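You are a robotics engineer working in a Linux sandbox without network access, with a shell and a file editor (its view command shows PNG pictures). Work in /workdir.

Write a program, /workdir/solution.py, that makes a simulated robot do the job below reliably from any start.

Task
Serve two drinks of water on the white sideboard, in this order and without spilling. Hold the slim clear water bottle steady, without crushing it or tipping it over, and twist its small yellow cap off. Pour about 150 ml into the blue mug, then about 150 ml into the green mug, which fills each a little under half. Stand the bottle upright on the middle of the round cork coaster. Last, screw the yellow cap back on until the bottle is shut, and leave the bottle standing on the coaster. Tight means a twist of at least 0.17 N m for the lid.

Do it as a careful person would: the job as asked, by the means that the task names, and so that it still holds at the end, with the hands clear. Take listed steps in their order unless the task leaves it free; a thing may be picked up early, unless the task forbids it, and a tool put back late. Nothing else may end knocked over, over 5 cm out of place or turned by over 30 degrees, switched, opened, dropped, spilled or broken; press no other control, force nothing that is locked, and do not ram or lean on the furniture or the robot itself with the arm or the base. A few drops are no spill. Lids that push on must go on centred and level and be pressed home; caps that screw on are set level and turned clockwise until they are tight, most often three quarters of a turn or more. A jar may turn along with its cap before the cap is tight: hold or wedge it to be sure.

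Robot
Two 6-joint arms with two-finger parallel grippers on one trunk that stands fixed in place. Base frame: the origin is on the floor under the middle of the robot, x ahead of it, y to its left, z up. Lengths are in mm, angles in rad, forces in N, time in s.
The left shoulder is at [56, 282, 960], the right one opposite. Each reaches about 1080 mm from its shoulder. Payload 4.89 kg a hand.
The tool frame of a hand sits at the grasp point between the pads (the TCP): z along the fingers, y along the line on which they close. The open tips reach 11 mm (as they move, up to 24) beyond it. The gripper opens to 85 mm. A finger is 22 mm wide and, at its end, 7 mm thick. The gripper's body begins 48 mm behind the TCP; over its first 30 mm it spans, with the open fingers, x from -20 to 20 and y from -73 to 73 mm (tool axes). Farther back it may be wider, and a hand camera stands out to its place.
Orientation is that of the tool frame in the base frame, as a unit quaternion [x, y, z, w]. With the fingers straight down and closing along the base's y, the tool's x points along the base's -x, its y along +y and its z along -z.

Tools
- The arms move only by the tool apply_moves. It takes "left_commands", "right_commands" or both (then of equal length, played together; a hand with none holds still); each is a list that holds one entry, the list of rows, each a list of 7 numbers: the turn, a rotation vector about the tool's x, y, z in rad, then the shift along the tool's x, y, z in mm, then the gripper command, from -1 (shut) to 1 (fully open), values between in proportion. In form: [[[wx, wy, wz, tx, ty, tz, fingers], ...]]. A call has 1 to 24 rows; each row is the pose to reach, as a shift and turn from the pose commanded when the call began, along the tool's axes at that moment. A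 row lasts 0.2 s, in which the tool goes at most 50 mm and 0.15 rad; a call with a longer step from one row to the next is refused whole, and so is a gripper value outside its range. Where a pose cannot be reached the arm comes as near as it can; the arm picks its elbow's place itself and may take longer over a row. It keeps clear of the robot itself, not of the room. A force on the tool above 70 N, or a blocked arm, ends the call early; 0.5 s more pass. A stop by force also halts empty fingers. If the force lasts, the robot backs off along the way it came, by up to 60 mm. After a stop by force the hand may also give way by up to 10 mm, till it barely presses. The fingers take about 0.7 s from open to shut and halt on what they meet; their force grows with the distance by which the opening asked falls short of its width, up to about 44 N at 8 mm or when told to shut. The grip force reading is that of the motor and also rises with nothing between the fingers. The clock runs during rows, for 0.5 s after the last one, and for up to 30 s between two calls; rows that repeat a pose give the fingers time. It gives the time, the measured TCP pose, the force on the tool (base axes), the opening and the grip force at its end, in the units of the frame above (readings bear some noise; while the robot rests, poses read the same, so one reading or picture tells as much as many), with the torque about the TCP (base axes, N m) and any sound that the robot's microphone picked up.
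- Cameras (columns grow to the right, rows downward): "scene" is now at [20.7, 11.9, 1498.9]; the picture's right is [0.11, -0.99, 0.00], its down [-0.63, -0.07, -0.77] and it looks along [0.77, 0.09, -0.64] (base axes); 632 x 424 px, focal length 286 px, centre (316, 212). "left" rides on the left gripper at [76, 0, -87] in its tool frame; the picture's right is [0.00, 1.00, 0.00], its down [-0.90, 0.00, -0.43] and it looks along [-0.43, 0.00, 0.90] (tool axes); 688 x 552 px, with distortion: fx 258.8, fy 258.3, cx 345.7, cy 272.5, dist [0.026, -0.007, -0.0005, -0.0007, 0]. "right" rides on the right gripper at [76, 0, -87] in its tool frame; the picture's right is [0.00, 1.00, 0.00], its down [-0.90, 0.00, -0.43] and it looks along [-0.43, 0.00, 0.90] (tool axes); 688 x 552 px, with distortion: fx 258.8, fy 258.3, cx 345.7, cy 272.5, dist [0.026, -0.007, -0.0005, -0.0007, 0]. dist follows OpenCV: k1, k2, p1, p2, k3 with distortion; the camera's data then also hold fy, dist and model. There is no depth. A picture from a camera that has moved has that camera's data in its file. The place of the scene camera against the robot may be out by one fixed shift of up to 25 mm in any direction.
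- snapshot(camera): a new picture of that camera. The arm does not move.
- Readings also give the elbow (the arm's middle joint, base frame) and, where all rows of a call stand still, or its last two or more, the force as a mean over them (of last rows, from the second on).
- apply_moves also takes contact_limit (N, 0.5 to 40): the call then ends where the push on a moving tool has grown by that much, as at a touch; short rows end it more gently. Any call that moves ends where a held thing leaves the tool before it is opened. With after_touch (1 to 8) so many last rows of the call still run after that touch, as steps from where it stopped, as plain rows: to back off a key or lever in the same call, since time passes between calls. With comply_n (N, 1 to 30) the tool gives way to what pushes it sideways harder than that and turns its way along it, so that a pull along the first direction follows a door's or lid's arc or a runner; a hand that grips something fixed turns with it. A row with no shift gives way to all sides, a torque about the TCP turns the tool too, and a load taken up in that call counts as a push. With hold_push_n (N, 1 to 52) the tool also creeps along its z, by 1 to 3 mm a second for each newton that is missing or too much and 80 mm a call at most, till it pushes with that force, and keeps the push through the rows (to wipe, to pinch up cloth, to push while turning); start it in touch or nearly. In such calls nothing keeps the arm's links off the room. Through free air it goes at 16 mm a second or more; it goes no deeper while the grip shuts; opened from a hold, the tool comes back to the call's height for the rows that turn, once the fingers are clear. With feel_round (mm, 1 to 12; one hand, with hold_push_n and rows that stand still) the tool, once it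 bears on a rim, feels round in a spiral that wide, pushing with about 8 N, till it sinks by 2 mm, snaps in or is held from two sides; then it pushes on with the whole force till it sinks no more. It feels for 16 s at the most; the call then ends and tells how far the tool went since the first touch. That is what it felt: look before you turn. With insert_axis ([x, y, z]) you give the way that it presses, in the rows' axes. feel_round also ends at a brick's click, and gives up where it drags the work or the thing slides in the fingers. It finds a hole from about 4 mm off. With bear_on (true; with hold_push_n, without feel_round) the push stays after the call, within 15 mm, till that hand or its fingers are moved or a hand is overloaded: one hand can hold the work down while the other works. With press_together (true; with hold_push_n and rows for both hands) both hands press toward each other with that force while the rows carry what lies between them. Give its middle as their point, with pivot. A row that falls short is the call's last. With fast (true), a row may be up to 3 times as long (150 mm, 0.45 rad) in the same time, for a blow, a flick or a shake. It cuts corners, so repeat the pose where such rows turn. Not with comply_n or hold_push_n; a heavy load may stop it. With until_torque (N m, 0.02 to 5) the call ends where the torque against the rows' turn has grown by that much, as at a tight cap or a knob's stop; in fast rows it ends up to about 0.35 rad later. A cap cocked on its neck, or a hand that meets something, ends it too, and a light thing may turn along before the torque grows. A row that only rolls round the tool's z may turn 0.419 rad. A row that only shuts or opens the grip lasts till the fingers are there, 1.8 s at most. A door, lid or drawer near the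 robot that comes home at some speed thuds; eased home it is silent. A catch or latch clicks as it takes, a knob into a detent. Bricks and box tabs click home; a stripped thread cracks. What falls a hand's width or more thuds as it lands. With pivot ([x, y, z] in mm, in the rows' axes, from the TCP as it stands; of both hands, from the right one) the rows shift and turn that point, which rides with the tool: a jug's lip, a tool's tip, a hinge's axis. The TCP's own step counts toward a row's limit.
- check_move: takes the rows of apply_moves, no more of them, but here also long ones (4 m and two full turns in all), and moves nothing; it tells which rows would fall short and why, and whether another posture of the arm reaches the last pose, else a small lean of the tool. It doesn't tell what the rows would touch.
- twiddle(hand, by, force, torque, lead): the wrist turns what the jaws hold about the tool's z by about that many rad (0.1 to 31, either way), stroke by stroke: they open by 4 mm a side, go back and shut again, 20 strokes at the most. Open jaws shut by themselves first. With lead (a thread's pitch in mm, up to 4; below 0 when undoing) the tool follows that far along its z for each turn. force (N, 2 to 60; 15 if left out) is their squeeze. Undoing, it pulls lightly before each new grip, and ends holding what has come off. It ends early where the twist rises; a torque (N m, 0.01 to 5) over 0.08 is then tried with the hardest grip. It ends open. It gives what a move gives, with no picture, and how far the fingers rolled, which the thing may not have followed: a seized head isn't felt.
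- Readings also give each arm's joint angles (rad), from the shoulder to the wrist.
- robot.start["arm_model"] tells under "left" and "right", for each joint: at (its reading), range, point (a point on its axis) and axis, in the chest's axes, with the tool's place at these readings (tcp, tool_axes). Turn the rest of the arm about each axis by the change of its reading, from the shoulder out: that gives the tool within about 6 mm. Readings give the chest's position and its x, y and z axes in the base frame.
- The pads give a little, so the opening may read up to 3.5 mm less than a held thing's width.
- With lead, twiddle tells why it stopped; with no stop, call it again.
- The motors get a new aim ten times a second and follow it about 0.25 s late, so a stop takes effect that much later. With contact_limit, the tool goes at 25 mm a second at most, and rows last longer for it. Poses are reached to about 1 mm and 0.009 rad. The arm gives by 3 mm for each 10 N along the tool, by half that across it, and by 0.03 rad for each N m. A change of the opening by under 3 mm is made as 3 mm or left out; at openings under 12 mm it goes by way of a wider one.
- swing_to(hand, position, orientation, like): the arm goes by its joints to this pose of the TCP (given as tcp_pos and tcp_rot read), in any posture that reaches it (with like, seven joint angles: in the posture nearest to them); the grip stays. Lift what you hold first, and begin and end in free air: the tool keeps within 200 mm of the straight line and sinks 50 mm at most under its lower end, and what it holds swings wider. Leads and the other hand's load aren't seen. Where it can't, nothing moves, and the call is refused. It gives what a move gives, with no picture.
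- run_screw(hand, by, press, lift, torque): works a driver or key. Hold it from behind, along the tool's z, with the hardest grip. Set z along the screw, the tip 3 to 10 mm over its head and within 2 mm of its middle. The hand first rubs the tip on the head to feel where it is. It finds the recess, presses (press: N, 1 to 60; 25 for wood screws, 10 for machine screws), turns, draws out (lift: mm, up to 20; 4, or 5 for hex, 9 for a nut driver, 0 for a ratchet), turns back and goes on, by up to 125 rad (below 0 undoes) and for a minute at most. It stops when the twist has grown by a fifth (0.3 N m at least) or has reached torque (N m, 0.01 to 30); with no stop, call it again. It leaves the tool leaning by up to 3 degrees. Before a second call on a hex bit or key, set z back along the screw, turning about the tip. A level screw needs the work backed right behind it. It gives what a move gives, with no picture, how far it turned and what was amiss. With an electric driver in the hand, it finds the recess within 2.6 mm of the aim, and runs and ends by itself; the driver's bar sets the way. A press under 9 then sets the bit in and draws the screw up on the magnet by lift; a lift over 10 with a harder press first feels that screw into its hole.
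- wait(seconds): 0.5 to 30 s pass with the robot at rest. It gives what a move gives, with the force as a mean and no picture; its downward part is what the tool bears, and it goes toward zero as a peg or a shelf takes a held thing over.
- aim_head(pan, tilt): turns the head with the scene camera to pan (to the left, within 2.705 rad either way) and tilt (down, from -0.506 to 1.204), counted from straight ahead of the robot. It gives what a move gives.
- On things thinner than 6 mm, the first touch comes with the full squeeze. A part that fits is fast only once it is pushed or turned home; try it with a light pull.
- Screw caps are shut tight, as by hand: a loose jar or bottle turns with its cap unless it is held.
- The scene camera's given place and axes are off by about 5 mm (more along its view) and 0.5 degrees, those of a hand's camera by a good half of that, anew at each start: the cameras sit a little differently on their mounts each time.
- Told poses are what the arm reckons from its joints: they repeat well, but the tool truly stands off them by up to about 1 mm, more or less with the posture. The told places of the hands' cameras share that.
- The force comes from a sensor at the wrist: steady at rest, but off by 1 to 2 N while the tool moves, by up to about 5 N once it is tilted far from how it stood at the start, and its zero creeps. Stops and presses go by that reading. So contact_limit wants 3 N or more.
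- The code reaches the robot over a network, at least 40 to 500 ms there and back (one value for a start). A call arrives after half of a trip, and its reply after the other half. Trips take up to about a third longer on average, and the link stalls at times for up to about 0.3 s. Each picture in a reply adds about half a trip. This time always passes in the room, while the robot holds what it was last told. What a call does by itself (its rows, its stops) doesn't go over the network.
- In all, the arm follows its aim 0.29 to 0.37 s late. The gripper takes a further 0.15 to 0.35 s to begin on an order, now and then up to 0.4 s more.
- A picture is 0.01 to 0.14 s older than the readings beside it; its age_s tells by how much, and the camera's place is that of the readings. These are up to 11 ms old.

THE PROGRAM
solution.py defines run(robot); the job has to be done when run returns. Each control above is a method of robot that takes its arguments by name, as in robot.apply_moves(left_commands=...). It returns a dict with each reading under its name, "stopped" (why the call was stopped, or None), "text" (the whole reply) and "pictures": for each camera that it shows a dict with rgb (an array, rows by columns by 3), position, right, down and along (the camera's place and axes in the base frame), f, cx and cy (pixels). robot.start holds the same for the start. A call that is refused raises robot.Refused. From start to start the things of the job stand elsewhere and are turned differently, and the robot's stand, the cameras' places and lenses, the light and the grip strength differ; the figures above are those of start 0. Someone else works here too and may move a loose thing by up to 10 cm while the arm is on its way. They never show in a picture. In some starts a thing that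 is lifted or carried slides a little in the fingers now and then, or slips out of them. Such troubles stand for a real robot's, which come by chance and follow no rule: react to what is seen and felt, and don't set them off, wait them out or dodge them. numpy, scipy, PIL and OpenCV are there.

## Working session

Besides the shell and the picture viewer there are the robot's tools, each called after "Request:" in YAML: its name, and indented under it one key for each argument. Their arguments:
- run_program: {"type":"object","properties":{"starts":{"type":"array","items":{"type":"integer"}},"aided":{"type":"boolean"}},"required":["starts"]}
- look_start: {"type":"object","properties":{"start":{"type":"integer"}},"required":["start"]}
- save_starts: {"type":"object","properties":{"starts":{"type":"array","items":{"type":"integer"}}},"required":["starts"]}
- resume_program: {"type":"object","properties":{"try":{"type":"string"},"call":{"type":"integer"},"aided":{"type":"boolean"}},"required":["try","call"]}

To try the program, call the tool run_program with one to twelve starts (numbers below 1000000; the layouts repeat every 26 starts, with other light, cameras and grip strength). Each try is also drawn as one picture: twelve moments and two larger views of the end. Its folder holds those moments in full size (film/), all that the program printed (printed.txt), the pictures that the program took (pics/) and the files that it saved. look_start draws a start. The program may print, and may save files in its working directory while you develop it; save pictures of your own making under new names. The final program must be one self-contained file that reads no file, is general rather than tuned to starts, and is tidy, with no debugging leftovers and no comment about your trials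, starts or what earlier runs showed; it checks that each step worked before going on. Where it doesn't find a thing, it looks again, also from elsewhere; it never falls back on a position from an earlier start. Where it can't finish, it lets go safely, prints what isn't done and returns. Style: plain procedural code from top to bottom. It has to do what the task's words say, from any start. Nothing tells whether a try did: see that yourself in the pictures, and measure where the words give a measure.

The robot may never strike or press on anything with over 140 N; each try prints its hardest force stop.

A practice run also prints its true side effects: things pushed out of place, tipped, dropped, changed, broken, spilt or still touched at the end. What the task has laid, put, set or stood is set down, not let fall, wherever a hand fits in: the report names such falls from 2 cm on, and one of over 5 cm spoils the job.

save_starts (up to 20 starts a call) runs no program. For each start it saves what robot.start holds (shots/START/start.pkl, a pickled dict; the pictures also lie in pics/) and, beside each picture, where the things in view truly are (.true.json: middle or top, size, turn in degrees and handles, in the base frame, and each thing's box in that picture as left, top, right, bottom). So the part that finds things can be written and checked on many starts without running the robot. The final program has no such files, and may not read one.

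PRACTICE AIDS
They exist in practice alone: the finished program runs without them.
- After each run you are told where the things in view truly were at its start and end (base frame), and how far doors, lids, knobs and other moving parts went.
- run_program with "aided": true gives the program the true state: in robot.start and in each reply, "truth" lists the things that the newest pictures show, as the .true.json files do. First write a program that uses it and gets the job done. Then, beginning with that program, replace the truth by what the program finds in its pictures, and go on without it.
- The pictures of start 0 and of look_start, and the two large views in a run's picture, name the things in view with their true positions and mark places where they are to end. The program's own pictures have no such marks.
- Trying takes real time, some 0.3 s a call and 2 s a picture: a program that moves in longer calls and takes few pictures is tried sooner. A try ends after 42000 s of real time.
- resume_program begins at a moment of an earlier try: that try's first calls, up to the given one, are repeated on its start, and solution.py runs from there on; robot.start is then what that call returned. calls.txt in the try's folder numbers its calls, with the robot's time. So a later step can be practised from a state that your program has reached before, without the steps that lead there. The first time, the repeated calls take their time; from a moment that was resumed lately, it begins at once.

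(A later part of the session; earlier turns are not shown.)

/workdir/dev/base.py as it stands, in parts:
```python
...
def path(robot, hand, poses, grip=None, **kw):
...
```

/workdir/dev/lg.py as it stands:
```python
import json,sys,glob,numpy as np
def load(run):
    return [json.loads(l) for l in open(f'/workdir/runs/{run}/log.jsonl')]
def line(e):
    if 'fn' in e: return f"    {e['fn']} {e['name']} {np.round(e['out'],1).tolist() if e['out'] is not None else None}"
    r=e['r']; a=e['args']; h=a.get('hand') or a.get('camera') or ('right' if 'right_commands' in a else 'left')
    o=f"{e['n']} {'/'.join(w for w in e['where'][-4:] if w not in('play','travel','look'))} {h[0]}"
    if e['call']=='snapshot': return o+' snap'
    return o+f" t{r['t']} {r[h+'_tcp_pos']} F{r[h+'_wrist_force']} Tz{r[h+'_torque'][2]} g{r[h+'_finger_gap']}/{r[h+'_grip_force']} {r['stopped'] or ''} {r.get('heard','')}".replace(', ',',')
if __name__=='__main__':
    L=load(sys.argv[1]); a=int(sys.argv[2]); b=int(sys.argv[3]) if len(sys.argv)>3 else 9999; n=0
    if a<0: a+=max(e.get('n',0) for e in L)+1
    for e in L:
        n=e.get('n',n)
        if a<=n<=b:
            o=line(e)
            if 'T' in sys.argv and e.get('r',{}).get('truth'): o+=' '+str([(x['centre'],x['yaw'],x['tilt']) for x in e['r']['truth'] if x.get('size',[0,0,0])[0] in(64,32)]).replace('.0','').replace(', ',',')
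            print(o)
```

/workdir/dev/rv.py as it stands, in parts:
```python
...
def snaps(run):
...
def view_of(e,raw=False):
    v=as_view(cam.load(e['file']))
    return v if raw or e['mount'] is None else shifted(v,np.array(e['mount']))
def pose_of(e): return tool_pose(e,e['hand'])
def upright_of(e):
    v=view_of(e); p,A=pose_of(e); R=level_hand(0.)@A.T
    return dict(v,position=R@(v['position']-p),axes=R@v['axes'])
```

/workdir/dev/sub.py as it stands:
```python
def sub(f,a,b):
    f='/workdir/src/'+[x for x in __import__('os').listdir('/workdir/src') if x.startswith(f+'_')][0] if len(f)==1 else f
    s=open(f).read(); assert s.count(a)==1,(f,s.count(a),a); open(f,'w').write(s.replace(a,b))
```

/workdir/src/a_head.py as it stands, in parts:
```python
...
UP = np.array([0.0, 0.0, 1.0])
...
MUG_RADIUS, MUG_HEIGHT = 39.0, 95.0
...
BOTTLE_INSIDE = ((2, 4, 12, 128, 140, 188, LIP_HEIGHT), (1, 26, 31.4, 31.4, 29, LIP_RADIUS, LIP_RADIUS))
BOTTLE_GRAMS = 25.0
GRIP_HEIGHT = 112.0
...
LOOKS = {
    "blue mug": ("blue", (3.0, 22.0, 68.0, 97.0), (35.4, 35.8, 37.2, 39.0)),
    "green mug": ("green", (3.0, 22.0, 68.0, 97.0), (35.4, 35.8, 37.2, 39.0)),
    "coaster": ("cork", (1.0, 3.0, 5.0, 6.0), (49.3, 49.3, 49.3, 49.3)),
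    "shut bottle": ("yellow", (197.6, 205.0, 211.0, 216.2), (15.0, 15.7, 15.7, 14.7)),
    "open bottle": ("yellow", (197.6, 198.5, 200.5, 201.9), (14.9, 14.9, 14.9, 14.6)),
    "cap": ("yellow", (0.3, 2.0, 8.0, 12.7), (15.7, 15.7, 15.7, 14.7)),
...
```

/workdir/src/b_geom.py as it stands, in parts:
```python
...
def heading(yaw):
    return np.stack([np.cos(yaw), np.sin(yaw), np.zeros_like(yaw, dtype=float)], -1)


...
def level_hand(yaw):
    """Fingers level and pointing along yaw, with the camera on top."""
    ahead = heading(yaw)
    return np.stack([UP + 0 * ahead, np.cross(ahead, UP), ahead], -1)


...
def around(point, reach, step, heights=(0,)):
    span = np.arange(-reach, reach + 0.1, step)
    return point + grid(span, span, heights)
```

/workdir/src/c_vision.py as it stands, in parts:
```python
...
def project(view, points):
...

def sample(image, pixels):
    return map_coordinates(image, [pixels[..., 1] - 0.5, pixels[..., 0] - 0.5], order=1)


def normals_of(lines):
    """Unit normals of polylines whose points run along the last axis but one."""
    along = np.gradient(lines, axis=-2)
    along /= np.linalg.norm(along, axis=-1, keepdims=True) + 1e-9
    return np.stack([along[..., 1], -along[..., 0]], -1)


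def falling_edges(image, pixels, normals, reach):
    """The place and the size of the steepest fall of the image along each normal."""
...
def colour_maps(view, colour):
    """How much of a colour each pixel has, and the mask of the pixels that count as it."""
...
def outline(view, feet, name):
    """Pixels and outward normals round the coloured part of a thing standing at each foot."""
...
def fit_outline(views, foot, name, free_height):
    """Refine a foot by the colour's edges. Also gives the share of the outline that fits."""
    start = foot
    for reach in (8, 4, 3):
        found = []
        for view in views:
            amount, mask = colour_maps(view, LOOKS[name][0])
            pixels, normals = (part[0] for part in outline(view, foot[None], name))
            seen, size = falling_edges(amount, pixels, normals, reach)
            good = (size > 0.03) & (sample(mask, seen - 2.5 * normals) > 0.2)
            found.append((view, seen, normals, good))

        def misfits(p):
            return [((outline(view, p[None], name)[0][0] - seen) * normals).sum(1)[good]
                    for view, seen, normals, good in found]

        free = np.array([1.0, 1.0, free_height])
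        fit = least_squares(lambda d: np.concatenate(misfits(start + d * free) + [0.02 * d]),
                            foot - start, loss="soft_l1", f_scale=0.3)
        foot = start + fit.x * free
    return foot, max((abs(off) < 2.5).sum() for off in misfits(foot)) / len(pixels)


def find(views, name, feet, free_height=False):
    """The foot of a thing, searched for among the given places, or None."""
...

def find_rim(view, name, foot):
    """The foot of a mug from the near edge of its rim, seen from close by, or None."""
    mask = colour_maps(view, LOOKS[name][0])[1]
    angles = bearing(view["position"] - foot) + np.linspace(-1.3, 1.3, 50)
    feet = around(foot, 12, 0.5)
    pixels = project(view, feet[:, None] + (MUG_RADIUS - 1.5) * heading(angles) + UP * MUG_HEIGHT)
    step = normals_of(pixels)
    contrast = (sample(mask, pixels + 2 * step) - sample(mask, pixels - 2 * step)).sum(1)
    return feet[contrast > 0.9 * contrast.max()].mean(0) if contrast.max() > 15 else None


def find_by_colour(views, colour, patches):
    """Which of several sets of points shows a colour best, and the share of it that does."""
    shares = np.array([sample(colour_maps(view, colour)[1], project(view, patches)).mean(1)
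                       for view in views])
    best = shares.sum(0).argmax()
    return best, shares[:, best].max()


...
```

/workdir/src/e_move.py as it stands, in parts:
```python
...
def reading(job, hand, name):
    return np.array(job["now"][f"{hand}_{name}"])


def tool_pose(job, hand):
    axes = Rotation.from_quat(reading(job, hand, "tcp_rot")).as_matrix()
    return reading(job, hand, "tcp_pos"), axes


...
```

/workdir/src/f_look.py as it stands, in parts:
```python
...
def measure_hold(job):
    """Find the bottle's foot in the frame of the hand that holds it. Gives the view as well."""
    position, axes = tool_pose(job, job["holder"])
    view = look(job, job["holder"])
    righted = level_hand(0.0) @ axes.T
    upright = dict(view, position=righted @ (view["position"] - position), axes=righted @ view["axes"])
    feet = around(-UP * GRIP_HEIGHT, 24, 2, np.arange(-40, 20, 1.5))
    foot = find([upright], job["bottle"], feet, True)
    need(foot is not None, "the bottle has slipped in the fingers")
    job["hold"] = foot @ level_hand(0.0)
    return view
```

View /tmp/m.png

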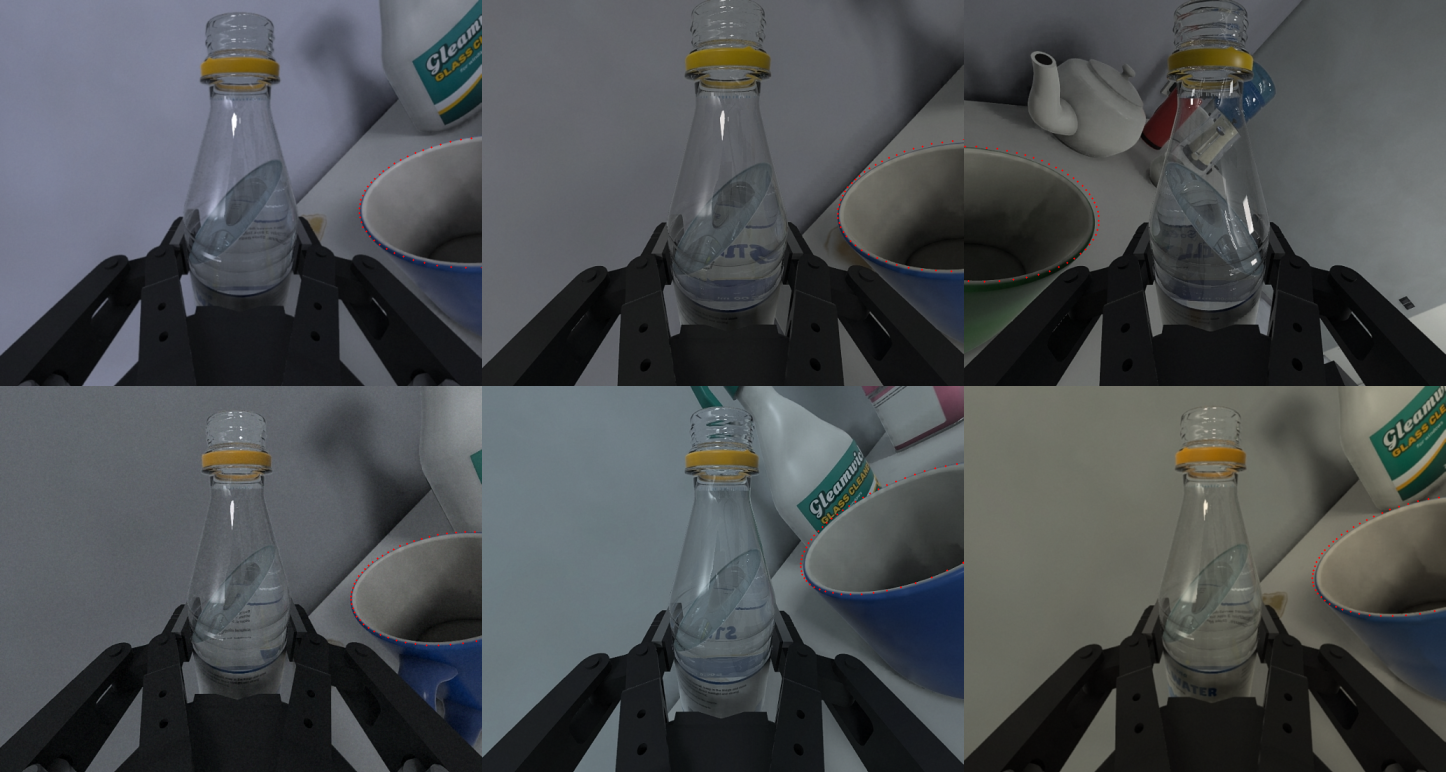

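```bash
cd /workdir && cat > dev/x5.py <<'E'
exec(open('/workdir/dev/rv.py').read())
R=pickle.load(open('dev/rims.pkl','rb'))
def fr(view,name,foot,r=37.5,z=95,st=1.5,cap=.12):
    amount=colour_maps(view,LOOKS[name][0])[0]
    feet=around(foot,14,0.5)
    pixels=project(view,feet[:,None]+r*heading(np.linspace(0,2*np.pi,120))+UP*z)
    step=st*normals_of(pixels)
    seen=(abs(pixels-[view['cx'],view['cy']])<np.array(amount.shape[::-1])/2-12).all(-1)
    c=(np.clip(sample(amount,pixels+step)-sample(amount,pixels-step),-cap,cap)/cap*seen).mean(1)
    return feet[c>0.9*c.max()].mean(0),c.max(),seen[c.argmax()].mean()
for kw in [{},dict(r=37,z=94.5),dict(r=36.5,z=95),dict(r=37,z=94,st=2,cap=.08)]:
    print(kw)
    for run,name,v,g,t,f in R:
        p,c,s=fr(v,name,g,**kw)
        bad=[round(fr(v,name,g+35*heading(a),**kw)[1],2) for a in np.arange(0,6.28,.8)]
        print(' ',run[4:],name[0],(p-t)[:2],round(c,2),round(s,2),max(bad))
E
python3 dev/x5.py | head -40
```

```text
{}
  start0 b [-4.8  4.4] 0.12 0.68 0.06
  start12 b [-1.   3.8] 0.16 0.72 0.15
  start17 b [-3.1  3.2] 0.2 0.58 0.06
  start26 b [-1.7  4.7] 0.2 0.62 0.05
  start26 g [-2.4  3.8] 0.25 0.61 0.06
  start3 b [-0.1  4.2] 0.15 0.69 0.1
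  start38 b [-2.7  4.3] 0.14 0.71 0.14
  start43 b [-2.7  3. ] 0.17 0.64 0.08
{'r': 37, 'z': 94.5}
  start0 b [-4.6  4.7] 0.17 0.68 0.06
  start12 b [-0.4  4. ] 0.16 0.72 0.15
  start17 b [-3.1  3.7] 0.19 0.59 0.07
  start26 b [-1.3  5.2] 0.19 0.62 0.05
  start26 g [-3.1  3.8] 0.23 0.61 0.06
  start3 b [0.2 4.7] 0.13 0.69 0.11
  start38 b [-1.7  4.2] 0.13 0.72 0.14
  start43 b [-2.4  3.5] 0.17 0.65 0.07
{'r': 36.5, 'z': 95}
  start0 b [-4.9  5.4] 0.16 0.69 0.06
  start12 b [-0.3  4.6] 0.16 0.72 0.16
  start17 b [-3.3  4.2] 0.18 0.59 0.06
  start26 b [-1.7  5.8] 0.19 0.62 0.05
  start26 g [-3.6  4. ] 0.22 0.61 0.06
  start3 b [0.2 5.2] 0.12 0.7 0.11
  start38 b [-2.3  5.1] 0.13 0.72 0.15
  start43 b [-2.8  4.2] 0.16 0.66 0.07
{'r': 37, 'z': 94, 'st': 2, 'cap': 0.08}
  start0 b [-4.4  5.2] 0.16 0.69 0.11
  start12 b [-0.3  4.4] 0.17 0.72 0.17
  start17 b [-2.7  4. ] 0.18 0.6 0.1
  start26 b [-1.4  5.5] 0.19 0.62 0.09
  start26 g [-3.3  2.9] 0.24 0.62 0.1
  start3 b [-7.3  6.5] 0.13 0.64 0.12
  start38 b [-2.1  4.9] 0.15 0.72 0.18
  start43 b [-2.2  4. ] 0.17 0.65 0.13
```

```bash
cd /workdir && sed -i 's/step=st\*normals_of/step=-st*normals_of/; s/for kw in .*/for kw in [{},dict(r=37,z=94.5)]:/' dev/x5.py && python3 dev/x5.py | head -40
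```

```text
{}
  start0 b [-4.2  1.4] 0.42 0.67 0.05
  start12 b [-0.3  0.1] 0.43 0.72 0.14
  start17 b [-2.9  0.6] 0.45 0.57 0.14
  start26 b [-1.5  1.9] 0.49 0.61 0.07
  start26 g [-0.4  4. ] 0.39 0.59 0.04
  start3 b [-0.3  0.9] 0.55 0.68 0.1
  start38 b [-1.6  0.4] 0.52 0.71 0.17
  start43 b [-1.6  0. ] 0.41 0.63 0.12
{'r': 37, 'z': 94.5}
  start0 b [-3.7  2.3] 0.52 0.68 0.05
  start12 b [0.2 0.6] 0.39 0.72 0.14
  start17 b [-2.   0.8] 0.45 0.58 0.14
  start26 b [-0.5  2. ] 0.46 0.61 0.07
  start26 g [-0.6  3.3] 0.38 0.59 0.05
  start3 b [0.6 1.4] 0.48 0.69 0.1
  start38 b [-0.6  0.6] 0.43 0.72 0.15
  start43 b [-1.2  0.7] 0.39 0.64 0.12
```

```bash
cd /workdir && cat > dev/hold.py <<'E'
exec(open('/workdir/dev/rv.py').read())
for run in sys.argv[1:]:
    L=load(run); now=None; o=[]
    for i,e in enumerate(L):
        if 'call' in e and e['call']!='snapshot': now=e['r']
        if e.get('call')=='snapshot' and 'measure_hold' in e['where']:
            h=e['args']['camera']; p,A=tool_pose({'now':now},h)
            b=[x for x in e['r'].get('truth') or [] if x['name'].startswith('still')]
            f=L[i+1].get('out')
            o.append(f"{e['n']} {e['where'][-3][:9]} hold {np.array(f)@level_hand(0.) if f else None} g{now[h+'_grip_force']}"+(f" true mid {(b[0]['centre']-p)@A} tilt {b[0]['tilt']}" if b else '')+f" hand {np.degrees(np.arccos(min(A[2,0],1))):.0f}")
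    print(run); print('\n'.join(o))
E
python3 dev/hold.py 013_start26 013_start38 012_start17 | head -50
```

```text
013_start26
35 grip_bott hold [-113.9    0.2   -3.5] g13.9 true mid [-7.4  0.2 -5.8] tilt 0 hand 0
49 take_bott hold [-114.3    0.4   -4.4] g13.4 true mid [-7.7  0.5 -5.8] tilt 0 hand 0
50 stand_bot hold [-114.3    0.4   -4.3] g13.4 true mid [-7.7  0.5 -5.8] tilt 0 hand 0
52 set_bottl hold [-114.     0.    -4.5] g13.4 true mid [-7.4  0.4 -5. ] tilt 0 hand 0
63 grip_bott hold [-112.6    0.8   -3.9] g8.1 true mid [-5.8  0.6 -5.6] tilt 0 hand 1
79 aim_at_mu hold [-112.5    0.4   -4.5] g7.8 true mid [-5.7  0.7 -5.5] tilt 0 hand 0
84 aim_at_mu hold [-112.5   -0.1   -4.5] g7.6 true mid [-5.2  0.7 -5.5] tilt 45 hand 46
91 aim_at_mu hold [-112.7    0.3   -4.6] g7.5 true mid [-6.2  0.3 -5.7] tilt 0 hand 0
106 aim_at_mu hold [-113.1   -0.    -5.6] g8.1 true mid [-6.2 -0.1 -4.5] tilt 46 hand 46
113 stand_bot hold [-113.3   -0.1   -4.9] g7.1 true mid [-6.6  0.8 -4.9] tilt 0 hand 0
117 set_bottl hold [-113.    -0.1   -4.3] g7.2 true mid [-6.5  0.3 -4.7] tilt 0 hand 0
129 grip_bott hold [-111.1    0.4    8.4] g13.9 true mid [-4.7  0.8  5.4] tilt 0 hand 0
013_start38
35 grip_bott hold [-112.5    0.2    0.4] g15.9 true mid [-4.8 -0.1  0.3] tilt 0 hand 0
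49 take_bott hold [-112.4    0.4    0.6] g15.2 true mid [-5.4  0.6  1. ] tilt 0 hand 0
50 stand_bot hold [-112.4    0.4    0.6] g15.2 true mid [-5.4  0.6  1. ] tilt 0 hand 0
52 set_bottl hold [-112.2    0.2    0.8] g15.3 true mid [-4.6  0.3  1.2] tilt 0 hand 0
64 grip_bott hold [-111.4    0.2    1.6] g15.5 true mid [-4.2 -0.1  1.3] tilt 0 hand 0
80 aim_at_mu hold [-111.     0.4    4.4] g15.4 true mid [-4.1  0.   1.3] tilt 0 hand 0
85 aim_at_mu hold [-111.3    0.     4.4] g15.3 true mid [-4.4 -0.2  1.2] tilt 46 hand 46
89 aim_at_mu hold [-111.2    0.3    4. ] g15.2 true mid [-4.5  0.1  1.4] tilt 0 hand 0
94 aim_at_mu hold [-110.9    0.1    3.9] g15.8 true mid [-4.3 -1.   1.3] tilt 46 hand 46
101 aim_at_mu hold [-111.2    0.3    4.2] g15.1 true mid [-4.8  0.6  0.7] tilt 0 hand 0
012_start17
33 grip_bott hold [-112.3    0.1   -0.4] g9.4 true mid [-6.8  0.  -2.6] tilt 0 hand 0
47 take_bott hold [-112.5    0.2   -0.9] g8.8 true mid [-7.1  0.  -3.1] tilt 0 hand 0
48 stand_bot hold [-112.5    0.2   -0.9] g8.8 true mid [-7.1  0.  -3.1] tilt 0 hand 0
50 set_bottl hold [-112.2    0.1   -0.9] g9.2 true mid [-6.7 -0.2 -3.5] tilt 1 hand 0
63 grip_bott hold [-112.3    1.     0.2] g9.2 true mid [-6.8 -0.3 -3.4] tilt 0 hand 0
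85 aim_at_mu hold [-112.8    1.1   -4.8] g6.6 true mid [-6.8 -0.1 -4.2] tilt 0 hand 0
91 aim_at_mu hold [-113.8   -0.    -7.9] g6.6 true mid [-7.2 -0.1 -3.8] tilt 46 hand 46
93 aim_at_mu hold [-113.1    0.4   -3.9] g6.3 true mid [-6.7  0.4 -3.4] tilt 0 hand 0
98 aim_at_mu hold [-114.1    0.1   -8.1] g7.1 true mid [-7.   0.2 -4.1] tilt 45 hand 45
100 aim_at_mu hold [-113.     0.6   -3.5] g6.2 true mid [-6.8 -0.1 -3.8] tilt 0 hand 0
105 aim_at_mu hold [-113.9    0.2   -8.5] g7.0 true mid [-7.4  0.4 -3.9] tilt 45 hand 46
107 aim_at_mu hold [-114.    -0.1   -7.3] g6.5 true mid [-7.6  0.3 -3.9] tilt 0 hand 0
112 aim_at_mu hold [-113.7   -0.3   -7.6] g7.1 true mid [-7.3  0.6 -4. ] tilt 46 hand 46
114 aim_at_mu hold [-113.3    0.3   -4.2] g6.4 true mid [-6.9  0.5 -3.5] tilt 0 hand 0
119 aim_at_mu hold [-114.3   -0.2   -8.8] g7.4 true mid [-7.1  0.2 -4.4] tilt 46 hand 46
```

```bash
cd /workdir && python3 dev/lg.py 013_start26 18 22 T | cut -c1-230; python3 dev/lg.py 013_start26 119 129 T | cut -c1-230
```

```text
18 take_bottle/reach_round_bottle/centre_on_bottle l snap [([723,71,931],88,0),([723,71,1035],88,0)]
    find ['shut bottle'] [727.7, 67.7, 825.2]
19 reach_round_bottle/centre_on_bottle l t35.0 [727.3,67.0,937.8] F[-5.6,0.6,0.1] Tz0.33 g85.2/0.0   [([723,71,931],88,0),([723,71,1035],88,0)]
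20 open_bottle/take_bottle/load_on l t36.4 [727.3,67.1,937.8] F[-5.6,-0.4,0.4] Tz0.46 g85.2/0.1   [([723,71,931],88,0),([723,71,1035],88,0)]
21 open_bottle/take_bottle/load_on l t37.6 [727.3,67.1,937.9] F[-5.9,-0.4,0.2] Tz0.47 g85.2/0.0   [([723,71,931],88,0),([723,71,1035],88,0)]
22 open_bottle/take_bottle/load_on l t39.0 [727.3,67.3,937.1] F[-5.5,-0.3,0.4] Tz0.44 g85.2/0.1   [([723,71,931],88,0),([723,71,1035],88,0)]
119 stand_on_coaster/set_bottle_down/lower_to_touch l t218.8 [755.2,-56.1,942.8] F[-5.3,-0.5,-2.7] Tz0.45 g59.1/7.4 stopped in row 17 (left hand): the force on the tool changed by as much as was asked; the commanded pose now lies 
120 stand_on_coaster/grip_afresh/set_fingers l t221.0 [755.3,-56.0,942.8] F[-4.9,0.3,0.1] Tz0.4 g69.9/0.1   [([751,-54,937],79,0),([588,-271,1224],-110,27)]
121 stand_on_coaster/grip_afresh/set_fingers l t223.0 [755.2,-56.0,942.8] F[-5.2,0.2,0.0] Tz0.44 g84.9/0.0   [([751,-54,937],79,0),([588,-271,1224],-110,27)]
122 stand_on_coaster/grip_afresh/centre_on_bottle l snap [([751,-54,937],79,0),([588,-271,1224],-110,27)]
    find ['open bottle'] [747.5, -51.1, 829.5]
123 grip_afresh/centre_on_bottle l t224.8 [747.1,-51.5,941.7] F[-4.1,-0.2,0.5] Tz0.39 g84.9/0.0   [([751,-54,937],79,0),([588,-271,1224],-110,27)]
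124 stand_on_coaster/grip_afresh/centre_on_bottle l snap [([751,-54,937],79,0),([588,-271,1224],-110,27)]
    find ['open bottle'] [747.3, -50.9, 829.4]
125 grip_afresh/centre_on_bottle l t226.6 [747.4,-50.5,941.6] F[-4.9,-0.2,0.0] Tz0.46 g84.9/0.0   [([751,-54,937],79,0),([588,-271,1224],-110,27)]
126 grip_afresh/grip_bottle/set_fingers l t228.4 [747.4,-50.5,941.6] F[-4.8,0.0,0.0] Tz0.43 g66.0/0.0   [([751,-54,937],79,0),([588,-271,1224],-110,27)]
127 grip_afresh/grip_bottle/set_fingers l t230.2 [747.2,-50.3,941.7] F[-5.4,0.2,0.2] Tz0.5 g59.1/7.2   [([751,-54,937],79,0),([588,-271,1224],-110,27)]
128 grip_afresh/grip_bottle/set_fingers l t232.0 [747.0,-50.2,941.7] F[-5.0,0.2,0.1] Tz0.42 g57.6/13.9   [([751,-54,937],79,0),([588,-271,1224],-110,27)]
129 grip_afresh/grip_bottle/measure_hold l snap [([751,-54,937],79,0),([588,-271,1224],-110,27)]
    find ['open bottle'] [8.4, -0.4, -111.1]
    plan_twist [] [0.0, 1.5]
```

```bash
cd /workdir && cat dev/cal.py | head -40; cat dev/mont.py; python3 - <<'E'
exec(open('/workdir/dev/rv.py').read())
ims=[]
for run,ns in (('013_start26',(18,35,113,124)),('012_start17',(93,98,100,107))):
    L=load(run)
    for e in snaps(run):
        if e['n'] in ns:
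            i=[k for k,x in enumerate(L) if x.get('n')==e['n']][0]; f=L[i+1]
            v=upright_of(e) if 'measure_hold' in e['where'] else view_of(e)
            px,_=outline(v,np.array([f['out']]),f['name'][0]); px=px[0]
            c=px.mean(0).astype(int); x0,y0=c[0]-85,max(c[1]-55,0)
            im=np.clip(np.array(Image.open(e['file']).convert('RGB'))[y0:y0+110,x0:x0+170]*1.8,0,255).astype(np.uint8)
            im=cv2.resize(im,None,fx=2.3,fy=2.3,interpolation=cv2.INTER_CUBIC)
            for p in px: cv2.circle(im,(int((p[0]-x0)*2.3),int((p[1]-y0)*2.3)),1,(255,0,0),-1)
            ims.append(im)
Image.fromarray(np.vstack([np.hstack(ims[:4]),np.hstack(ims[4:8])])).save('/tmp/m.png')
E
```

```text
import sys; sys.path.insert(0,'dev')
from rv import *
acc={}; err={}
for run in sys.argv[1:]:
    for e in snaps(run):
        t=[x for x in e['r']['truth'] if 'water bottle' in x['name']]
        if not t or t[0]['tilt']>1: continue
        w=e['where'][-2]; n=e['job']['bottle']
        if w not in('measure_hold','centre_on_bottle','sight_from_above'): continue
        p=np.array(t[0]['centre'])-UP*106.5; p[2]=(p[2]+t[0]['foot_top_z'][0])/2
        if 'pick_cap_up' in e['where']:
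            t=[x for x in e['r']['truth'] if x.get('size',[0])[0]==32]; n='cap'
            if not t: continue
            p=np.array(t[0]['centre'])-UP*6.6
        v=view_of(e); f=find([v],n,around(p,9,1.5,np.arange(-3,4)*(w!='sight_from_above')),w!='sight_from_above')
        key=(n,'top' if w=='sight_from_above' else 'near' if flat_distance(v['position'],p)<110 else 'far')
        if f is None: print('none',run,e['n'],key); continue
        d=heading(bearing(p-v['position'])); err.setdefault(key,{}).setdefault(run,[]).append([(f-p)@d,(f-p)@np.cross(UP,d),(f-p)[2]])
        q=f-d*((f-p)@d)*(key[1]!='top')
        if key[1]!='top': 
            m=f+UP*np.mean(LOOKS[n][1])-v['position']; q=f-m/(m@d)*((f-p)@d)
        pix,nor=(a[0] for a in outline(v,q[None],n)); seen,size=falling_edges(colour_maps(v,'yellow')[0],pix,nor,6)
        acc.setdefault(key,[]).append(((seen-pix)*nor).sum(1)*((q+UP*LOOKS[n][1][1]-v['position'])@v['axes'][:,2])/v['f'])
for k,a in acc.items():
    m=np.median(a,0); print(k,len(a),'low',m[0:14:2],'high',m[14:28:2],'sides',m[28::2]); print('    ',*[np.mean(x,0) for x in err[k].values()],'sd',np.mean([np.std(x,0) for x in err[k].values()],0))
import sys, numpy as np
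from PIL import Image, ImageDraw
# usage: mont.py out cols scale files...
out,cols,sc=sys.argv[1],int(sys.argv[2]),float(sys.argv[3]); fs=sys.argv[4:]
ims=[]
for f in fs:
    im=Image.open(f).convert('RGB')
    if 'left' in f or 'right' in f: im=im.rotate(180)
    a=np.array(im).astype(float); a=np.clip(a*min(2.2,235/np.percentile(a,99)),0,255); im=Image.fromarray(a.astype('uint8'))
    im=im.resize((int(im.width*sc),int(im.height*sc)),Image.LANCZOS); ImageDraw.Draw(im).text((3,3),'/'.join(f.split('/')[-3:]),fill=(255,255,0)); ims.append(im)
w=max(i.width for i in ims);h=max(i.height for i in ims)
M=Image.new('RGB',(w*cols,h*((len(ims)+cols-1)//cols)))
for k,i in enumerate(ims): M.paste(i,(w*(k%cols),h*(k//cols)))
M.save(out)
```

View /tmp/m.png

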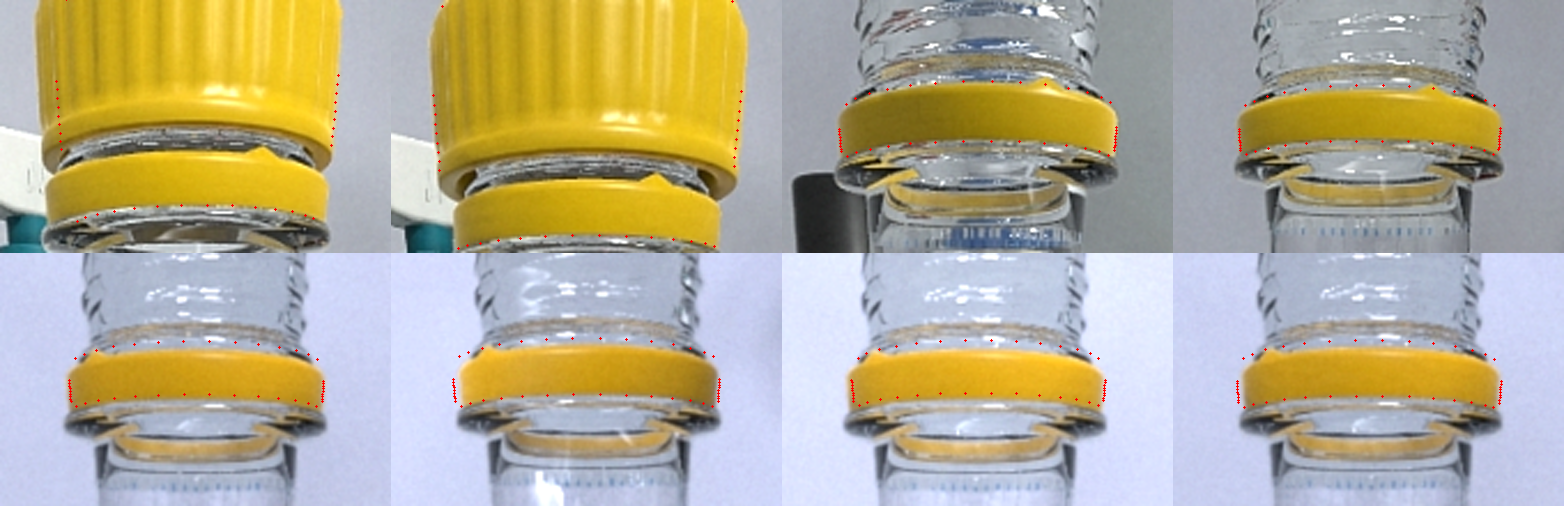

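```bash
cd /workdir && cat > dev/x6.py <<'E'
exec(open('/workdir/dev/rv.py').read())
out=[]
for run in sorted(os.listdir('runs')):
    if not os.path.exists(f'runs/{run}/log.jsonl') or run<'012': continue
    k=0
    for e in snaps(run):
        w=e['where'][-2]
        if w not in('measure_hold','centre_on_bottle') or not e['r'].get('truth'): continue
        b=[x for x in e['r']['truth'] if x['name'].startswith('still')]
        if not b: continue
        k+='pour' in e['where']
        if k>5 and 'pour' in e['where']: continue
        p,A=pose_of(e); t=level_hand(0.)@((b[0]['centre']-p)@A)-UP*106.5
        v=upright_of(e); v['rgb']=v['rgb'].astype(np.float16)
        out.append((run,e['n'],e['job']['bottle'],v,t,e['file']))
pickle.dump(out,open('dev/close.pkl','wb')); print(len(out))
E
python3 dev/x6.py; cat > dev/x7.py <<'E'
exec(open('/workdir/dev/rv.py').read())
C=pickle.load(open('dev/close.pkl','rb')); o={}
for run,n,name,v,t,f in C:
    v['rgb']=v['rgb'].astype(np.float32)
    p=find([v],name,around(np.round(t/5)*5,20,2,np.arange(-12,12,1.5)),True)
    o.setdefault(run,[]).append(name[0]+('F' if t[0]>40 else '')+(f"{(p-t)[0]:.1f}" if p is not None else 'None'))
for k in o: print(k,*o[k])
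E
python3 dev/x7.py | head -20
```

```text
108
012_start0 sF0.5 s1.2 s0.8 s0.5 s0.5 s1.4 s0.9 s1.0 s0.8 o1.1 o0.3 o0.8 o0.2 o1.1
012_start12 sF3.1 s-0.1 s1.7 s1.5 s1.5 s1.7 s0.7 s1.0 s0.8 o-0.8 o-1.1
012_start17 sF2.3 s1.5 s-0.1 s-0.0 s-0.0 s0.3 s-0.2 s0.5 s0.9 o-0.6 o-0.7 o-0.6 o-0.6 o-0.1
012_start3 sF-2.0 s-0.7 s-0.6 s0.1 s0.0 s-0.7 s0.1 s0.1 s-0.6
013_start26 sF1.3 sNone s3.5 s1.4 s1.5 s0.5 s5.1 s4.8 s6.0 o1.0 o1.0 o1.0 o-1.1 o-0.0 o0.3 o-4.5 o-4.8 o2.9
013_start3 sF-1.5 s-1.2 s1.1 s0.4 s0.4 s0.5 s0.4 s0.4 s0.8 o4.3 o3.7 o3.9 o2.8 o3.4
013_start38 sF-0.6 s0.3 s0.2 s-0.4 s-0.4 s-0.4 s-0.5 s-0.7 s0.3 o3.1 o3.2 o2.6 o2.6 o3.4
013_start43 sF-1.2 s0.9 s0.1 s0.1 s0.1 s0.1 s-1.1 s0.5 s-0.1 o3.2 o2.0 o2.5 o0.0 o1.0
```

```bash
cd /workdir && cat > dev/x8.py <<'E'
exec(open('/workdir/dev/rv.py').read())
C=pickle.load(open('dev/close.pkl','rb')); ims=[]
for run,n,name,v,t,f in C:
    if (run[4:],n) not in [('start26',117),('start26',122),('start26',124),('start26',129),('start38',80),('start38',85)]+[('start3',k) for k in range(76,86)] or run<'013': continue
    v['rgb']=v['rgb'].astype(np.float32)
    p=find([v],name,around(np.round(t/5)*5,20,2,np.arange(-12,12,1.5)),True)
    px=outline(v,p[None],name)[0][0]; print(run,n,p-t,t,v['position'],round(v['f'],1),np.ptp(px[:,0]))
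    c=px.mean(0).astype(int); x0,y0=c[0]-85,max(c[1]-55,0)
    im=np.clip(np.array(Image.open(f).convert('RGB'))[y0:y0+110,x0:x0+170]*1.8,0,255).astype(np.uint8)
    im=cv2.resize(im,None,fx=2.3,fy=2.3,interpolation=cv2.INTER_CUBIC)
    for q in px: cv2.circle(im,(int((q[0]-x0)*2.3),int((q[1]-y0)*2.3)),1,(255,0,0),-1)
    ims.append(im)
ims+= [ims[0]*0]*8
Image.fromarray(np.vstack([np.hstack(ims[:4]),np.hstack(ims[4:8])])).save('/tmp/m.png')
E
python3 dev/x8.py | head -20
```

```text
013_start26 117 [ 0.3  0.4 -0. ] [  -4.7   -0.3 -113. ] [-83.9   1.6  74.7] 258.8 120.35728324851567
013_start26 122 [-4.5  0.4 -1. ] [  -4.6   -0.7 -112.3] [-84.1   1.2  75.2] 258.8 128.0826217322924
013_start26 124 [-4.8  0.4 -1.1] [   4.6    0.2 -111.2] [-84.    1.2  75.1] 258.8 113.71901071868865
013_start26 129 [2.9 0.4 0.1] [   5.4   -0.8 -111.2] [-84.3   1.3  75. ] 258.8 102.35769051586237
013_start3 80 [ 4.3 -0.5  0.3] [   0.     0.3 -112.2] [-90.5  -2.4  77. ] 258.8 98.13098170069179
013_start3 85 [ 3.7 -0.5  0.2] [   0.2    0.6 -112.3] [-90.1  -2.3  76.8] 258.8 98.88070209306738
013_start38 80 [ 3.1 -0.3 -0.4] [   1.3   -0.  -110.6] [-85.3  -1.3  78.9] 258.8 103.73271321211178
013_start38 85 [ 3.2 -0.2 -0.3] [   1.2    0.2 -110.9] [-85.2  -1.   78.7] 258.8 103.9804772460505
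```

View /tmp/m.png

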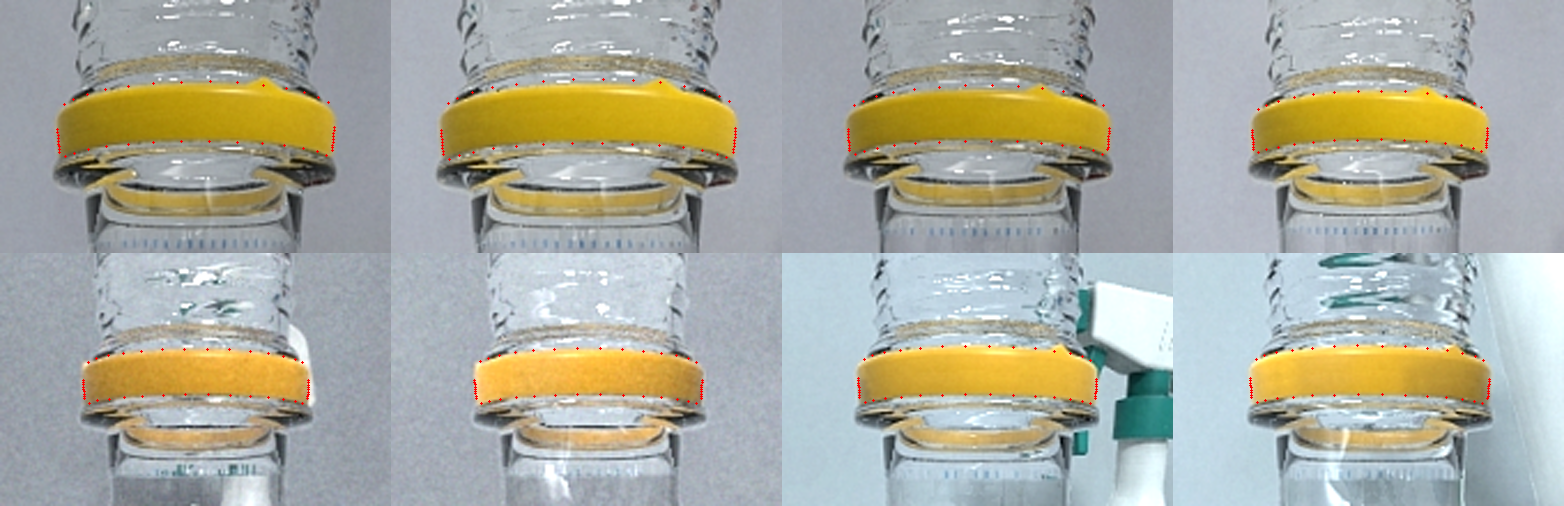

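```bash
cd /workdir && cat > /tmp/e.py <<'E'
import sys; sys.path.insert(0,'dev')
from sub import sub
sub('a','(14.9, 14.9, 14.9, 14.6)','(15.8, 15.8, 15.8, 15.5)')
sub('a','BOTTLE_GRAMS = 25.0','BOTTLE_WIDTH, BOTTLE_GRAMS = 64.0, 25.0')
sub('c','''    start = foot
    for reach in (8, 4, 3):
        found = []
        for view in views:
            amount, mask = colour_maps(view, LOOKS[name][0])
            pixels, normals = (part[0] for part in outline(view, foot[None], name))
            seen, size = falling_edges(amount, pixels, normals, reach)
            good = (size > 0.03) & (sample(mask, seen - 2.5 * normals) > 0.2)
''','''    start = foot
    for reach in (8, 6, 4, 3):
        found = []
        for view in views:
            amount, mask = colour_maps(view, LOOKS[name][0])
            pixels, normals = (part[0] for part in outline(view, foot[None], name))
            wide = 1 + (reach > 4 and np.ptp(pixels[:, 0]) > 90)
            seen, size = falling_edges(amount, pixels, normals, reach * wide)
            good = (size > 0.03) & (sample(mask, seen - 2.5 * normals) > 0.2) & in_frame(view, seen)
''')
sub('c','''def sample(image''','''def in_frame(view, pixels):
    half = np.array(view["rgb"].shape[1::-1]) / 2
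    return (abs(pixels - half) < half - 5).all(-1)


def sample(image''')
s=open('src/c_vision.py').read()
a=s.index('def find_rim'); b=s.index('def find_by_colour')
s=s[:a]+'''def find_rim(view, name, foot):
    """The foot of a mug from the line where its colour meets its white inside, or None."""
    amount = colour_maps(view, LOOKS[name][0])[0]
    rim = (MUG_RADIUS - 1.7) * heading(np.linspace(0, 2 * np.pi, 120)) + UP * MUG_HEIGHT
    feet = around(foot, 14, 0.5)
    pixels = project(view, feet[:, None] + rim)
    step = 1.5 * normals_of(pixels)
    rise = np.clip((sample(amount, pixels - step) - sample(amount, pixels + step)) / 0.12, -1, 1)
    contrast = (rise * in_frame(view, pixels)).mean(1)
    return feet[contrast > 0.9 * contrast.max()].mean(0) if contrast.max() > 0.23 else None


'''+s[b:]
open('src/c_vision.py','w').write(s)
sub('f','''    righted = level_hand(0.0) @ axes.T
    upright = dict(view, position=righted @ (view["position"] - position), axes=righted @ view["axes"])
''','''    righted = level_hand(0.0) @ axes.T
    squash = np.ones(3)
    if job["bottle"] == "open bottle":
        squash[1] = min((reading(job, job["holder"], "finger_gap") + 0.6) / BOTTLE_WIDTH, 1)
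    upright = dict(view, position=righted @ (view["position"] - position) / squash,
                   axes=squash[:, None] * righted @ view["axes"])
''')
E
python3 /tmp/e.py && sed -i "s/out.append((run,e\['n'\],e\['job'\]\['bottle'\],v,t,e\['file'\]))/s=np.array([1,min((e['now'][e['hand']+'_finger_gap']+.6)\/64,1) if e['job']['bottle'][0]=='o' else 1,1]); v['position']=v['position']\/s; v['axes']=s[:,None]*v['axes']; out.append((run,e['n'],e['job']['bottle'],v,t,e['file']))/" dev/x6.py && python3 dev/x6.py && sed -i 's/f"{(p-t)\[0\]:.1f}"/f"{(p-t)[0]:.1f}\/{(p-t)[2]:.0f}"/' dev/x7.py && python3 dev/x7.py | head
```

```text
108
012_start0 sF0.5/1 s1.2/1 s0.8/1 s0.5/1 s0.5/1 s1.4/1 s0.9/1 s1.0/1 s0.8/1 o1.2/1 o0.4/1 o0.3/1 o0.3/0 o0.6/1
012_start12 sF3.1/0 s-0.3/0 s1.4/0 s1.0/-0 s1.0/-0 s1.3/-0 s0.5/0 s0.7/0 s0.7/0 o-2.4/-0 o-2.3/-1
012_start17 sF2.3/0 s1.4/0 s-0.1/-0 s-0.1/0 s-0.1/0 s0.2/-0 s-0.2/-0 s0.3/0 s0.9/-0 o-1.7/-0 o-1.8/0 o-1.7/-1 o-1.7/-0 o-1.2/-1
012_start3 sF-2.0/-0 s-0.7/0 s-0.6/0 s0.1/-0 s0.0/-0 s-0.7/1 s0.1/0 s0.1/0 s-0.6/0
013_start26 sF1.3/-0 s0.4/-0 s1.4/-0 s1.2/-0 s1.2/-0 s0.4/-0 s0.8/-0 s0.1/-0 s1.5/-0 o0.4/-1 o0.3/-1 o0.4/-0 o-1.7/-1 o-0.6/-0 o-0.3/-0 o-0.1/-0 o0.2/-0 o-0.0/-1
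013_start3 sF-1.5/-0 s-1.2/-0 s1.1/-0 s0.4/-0 s0.4/-0 s0.5/-0 s0.4/-0 s0.5/-0 s0.8/-0 o0.2/-0 o0.2/-0 o-0.2/0 o-0.8/-0 o-0.7/0
013_start38 sF-0.6/-0 s0.3/-0 s0.2/-1 s-0.4/-1 s-0.4/-1 s-0.4/-1 s-0.5/0 s-0.7/0 s0.3/-1 o-0.9/-1 o-0.0/-1 o-1.4/-1 o-0.6/-1 o-0.6/-1
013_start43 sF-1.2/-0 s1.0/0 s0.1/-0 s0.2/-0 s0.2/-0 s0.2/-0 s-1.0/-0 s0.6/0 s-0.0/-0 o-0.9/-1 o-2.1/-1 o-1.7/-0 o-4.7/-1 o-3.7/-0
```

```bash
cd /workdir && cat > dev/x9.py <<'E'
exec(open('/workdir/dev/rv.py').read())
C=pickle.load(open('dev/close.pkl','rb')); S={}
for run,n,name,v,t,f in C:
    if name[0]!='o': continue
    if run not in S: S[run]={e['n']:e for e in snaps(run)}; print(); print(run,end=' ')
    e=S[run][n]; g,F=e['now']['left_finger_gap'],e['now']['left_grip_force']
    v['rgb']=v['rgb'].astype(np.float32)
    p=find([v],name,around(np.round(t/5)*5,10,2,np.arange(-6,6,1.5)),True)
    d=(t+UP*200-v['position'])@v['axes'][:,2]
    print(f"{g}/{F}:{64*min((g+.6)/64,1)*d/(d+.9*(p-t)[0]):.1f}",end=' ')
E
python3 dev/x9.py | head
```

```text
012_start0 59.7/8.6:59.4 59.7/9.7:60.0 59.3/7.9:59.7 59.7/9.4:60.0 59.3/8.1:59.4 
012_start12 58.5/6.6:60.8 58.8/7.3:61.1 
012_start17 58.8/6.6:60.7 58.8/6.6:60.8 58.8/6.3:60.7 58.8/7.1:60.7 58.8/6.2:60.3 
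013_start26 59.1/7.8:59.4 59.1/7.6:59.4 59.1/7.5:59.4 59.1/8.1:61.1 59.1/7.1:60.2 59.1/7.2:59.9 84.9/0.0:64.0 84.9/0.0:63.9 57.6/13.9:58.2 
013_start3 56.8/15.9:57.3 57.2/16.5:57.7 56.8/16.2:57.6 57.2/16.2:58.3 56.8/15.9:57.9 
013_start38 56.7/15.4:57.9 57.3/15.3:57.9 56.7/15.2:58.3 57.3/15.8:58.3 56.7/15.1:57.7 
013_start43 56.8/14.4:58.0 56.8/15.4:58.9 56.8/14.8:58.5 56.3/13.4:60.1 56.3/12.9:59.4 
```

```bash
cd /workdir && cat > /tmp/e.py <<'E'
import sys; sys.path.insert(0,'dev')
from sub import sub
sub('a','BOTTLE_WIDTH, BOTTLE_GRAMS = 64.0, 25.0','BOTTLE_GRAMS = 25.0')
sub('f','min((reading(job, job["holder"], "finger_gap") + 0.6) / BOTTLE_WIDTH, 1)','0.975 - 0.0046 * reading(job, job["holder"], "grip_force")')
E
python3 /tmp/e.py; tail -7 runs/013_start26/calls.txt | cut -c1-150; python3 dev/lg.py 013_start26 64 78 T | cut -c1-250
```

```text
127 230.2 s apply_moves
128 232.0 s apply_moves
129 232.2 s snapshot
130 235.4 s apply_moves
131 235.7 s snapshot
132 238.6 s apply_moves
133 238.8 s snapshot
64 sight_from_above/hop r t99.5 [666.8,46.9,1082.9] F[-0.2,0.3,-0.1] Tz0.01 g50.4/0.0   [([692,53,931],85,0),([692,53,1035],85,0)]
65 open_bottle/unscrew_cap/sight_from_above r snap [([692,53,931],85,0),([692,53,1035],85,0)]
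66 unscrew_cap/sight_from_above r t102.6 [684.9,23.0,1081.8] F[-0.1,-0.1,-0.2] Tz0.0 g50.4/0.0   [([692,53,931],85,0),([692,53,1035],85,0)]
67 open_bottle/unscrew_cap/sight_from_above r snap [([692,53,931],85,0),([692,53,1035],85,0)]
    find ['shut bottle'] [691.9, 53.2, 825.2]
68 open_bottle/unscrew_cap r t105.2 [691.3,53.6,1082.9] F[-0.4,-0.6,-0.1] Tz0.01 g50.4/0.1   [([692,53,931],85,0),([692,53,1035],85,0)]
69 unscrew_cap/settle r t106.8 [692.0,53.3,1054.0] F[-0.5,-0.8,0.4] Tz0.0 g50.4/0.0   [([692,53,931],85,0),([692,53,1035],85,0)]
70 unscrew_cap/settle r t108.2 [692.1,53.7,1052.7] F[-0.1,-0.1,0.2] Tz0.02 g50.1/0.0   [([692,53,931],85,0),([692,53,1035],85,0)]
71 open_bottle/unscrew_cap/set_fingers r t110.0 [692.1,53.7,1052.7] F[0.0,-0.1,0.2] Tz0.02 g36.3/0.0   [([692,53,931],85,0),([692,53,1035],85,0)]
72 open_bottle/unscrew_cap/set_fingers r t111.8 [692.3,53.4,1052.9] F[-0.3,-0.8,0.2] Tz0.04 g31.2/18.5   [([692,53,931],84,0),([692,53,1035],84,0)]
73 open_bottle/unscrew_cap r t144.1 [692.6,53.4,1060.7] F[0.4,0.1,-0.9] Tz0.01 g31.2/32.9 it has come off its thread and is still held  [([692,53,931],84,0),([693,53,1043],47,1)]
74 open_bottle/unscrew_cap r t146.9 [692.6,53.7,1090.4] F[-0.3,0.0,-0.9] Tz-0.02 g31.2/20.3   [([692,53,931],84,0),([693,53,1072],47,1)]
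75 rest/hop r t152.5 [593.7,-227.7,1235.3] F[0.5,1.0,-0.5] Tz-0.09 g31.2/20.1   [([692,53,931],84,0),([600,-224,1219],-88,25)]
76 rest/hop r t154.1 [580.7,-270.6,1239.3] F[1.0,1.2,0.0] Tz-0.1 g31.2/20.3   [([692,53,931],84,0),([588,-268,1223],-110,27)]
77 pour/aim_at_mug/look_again l snap [([692,53,931],84,0),([588,-268,1223],-110,27)]
78 pour/aim_at_mug/look_again r snap [([692,53,931],84,0),([588,-268,1223],-110,27)]
    find ['blue mug'] [925.2, 240.3, 825.2]
    find ['green mug'] [922.5, -159.9, 825.2]
    find ['coaster'] [751.0, -53.8, 825.2]
```

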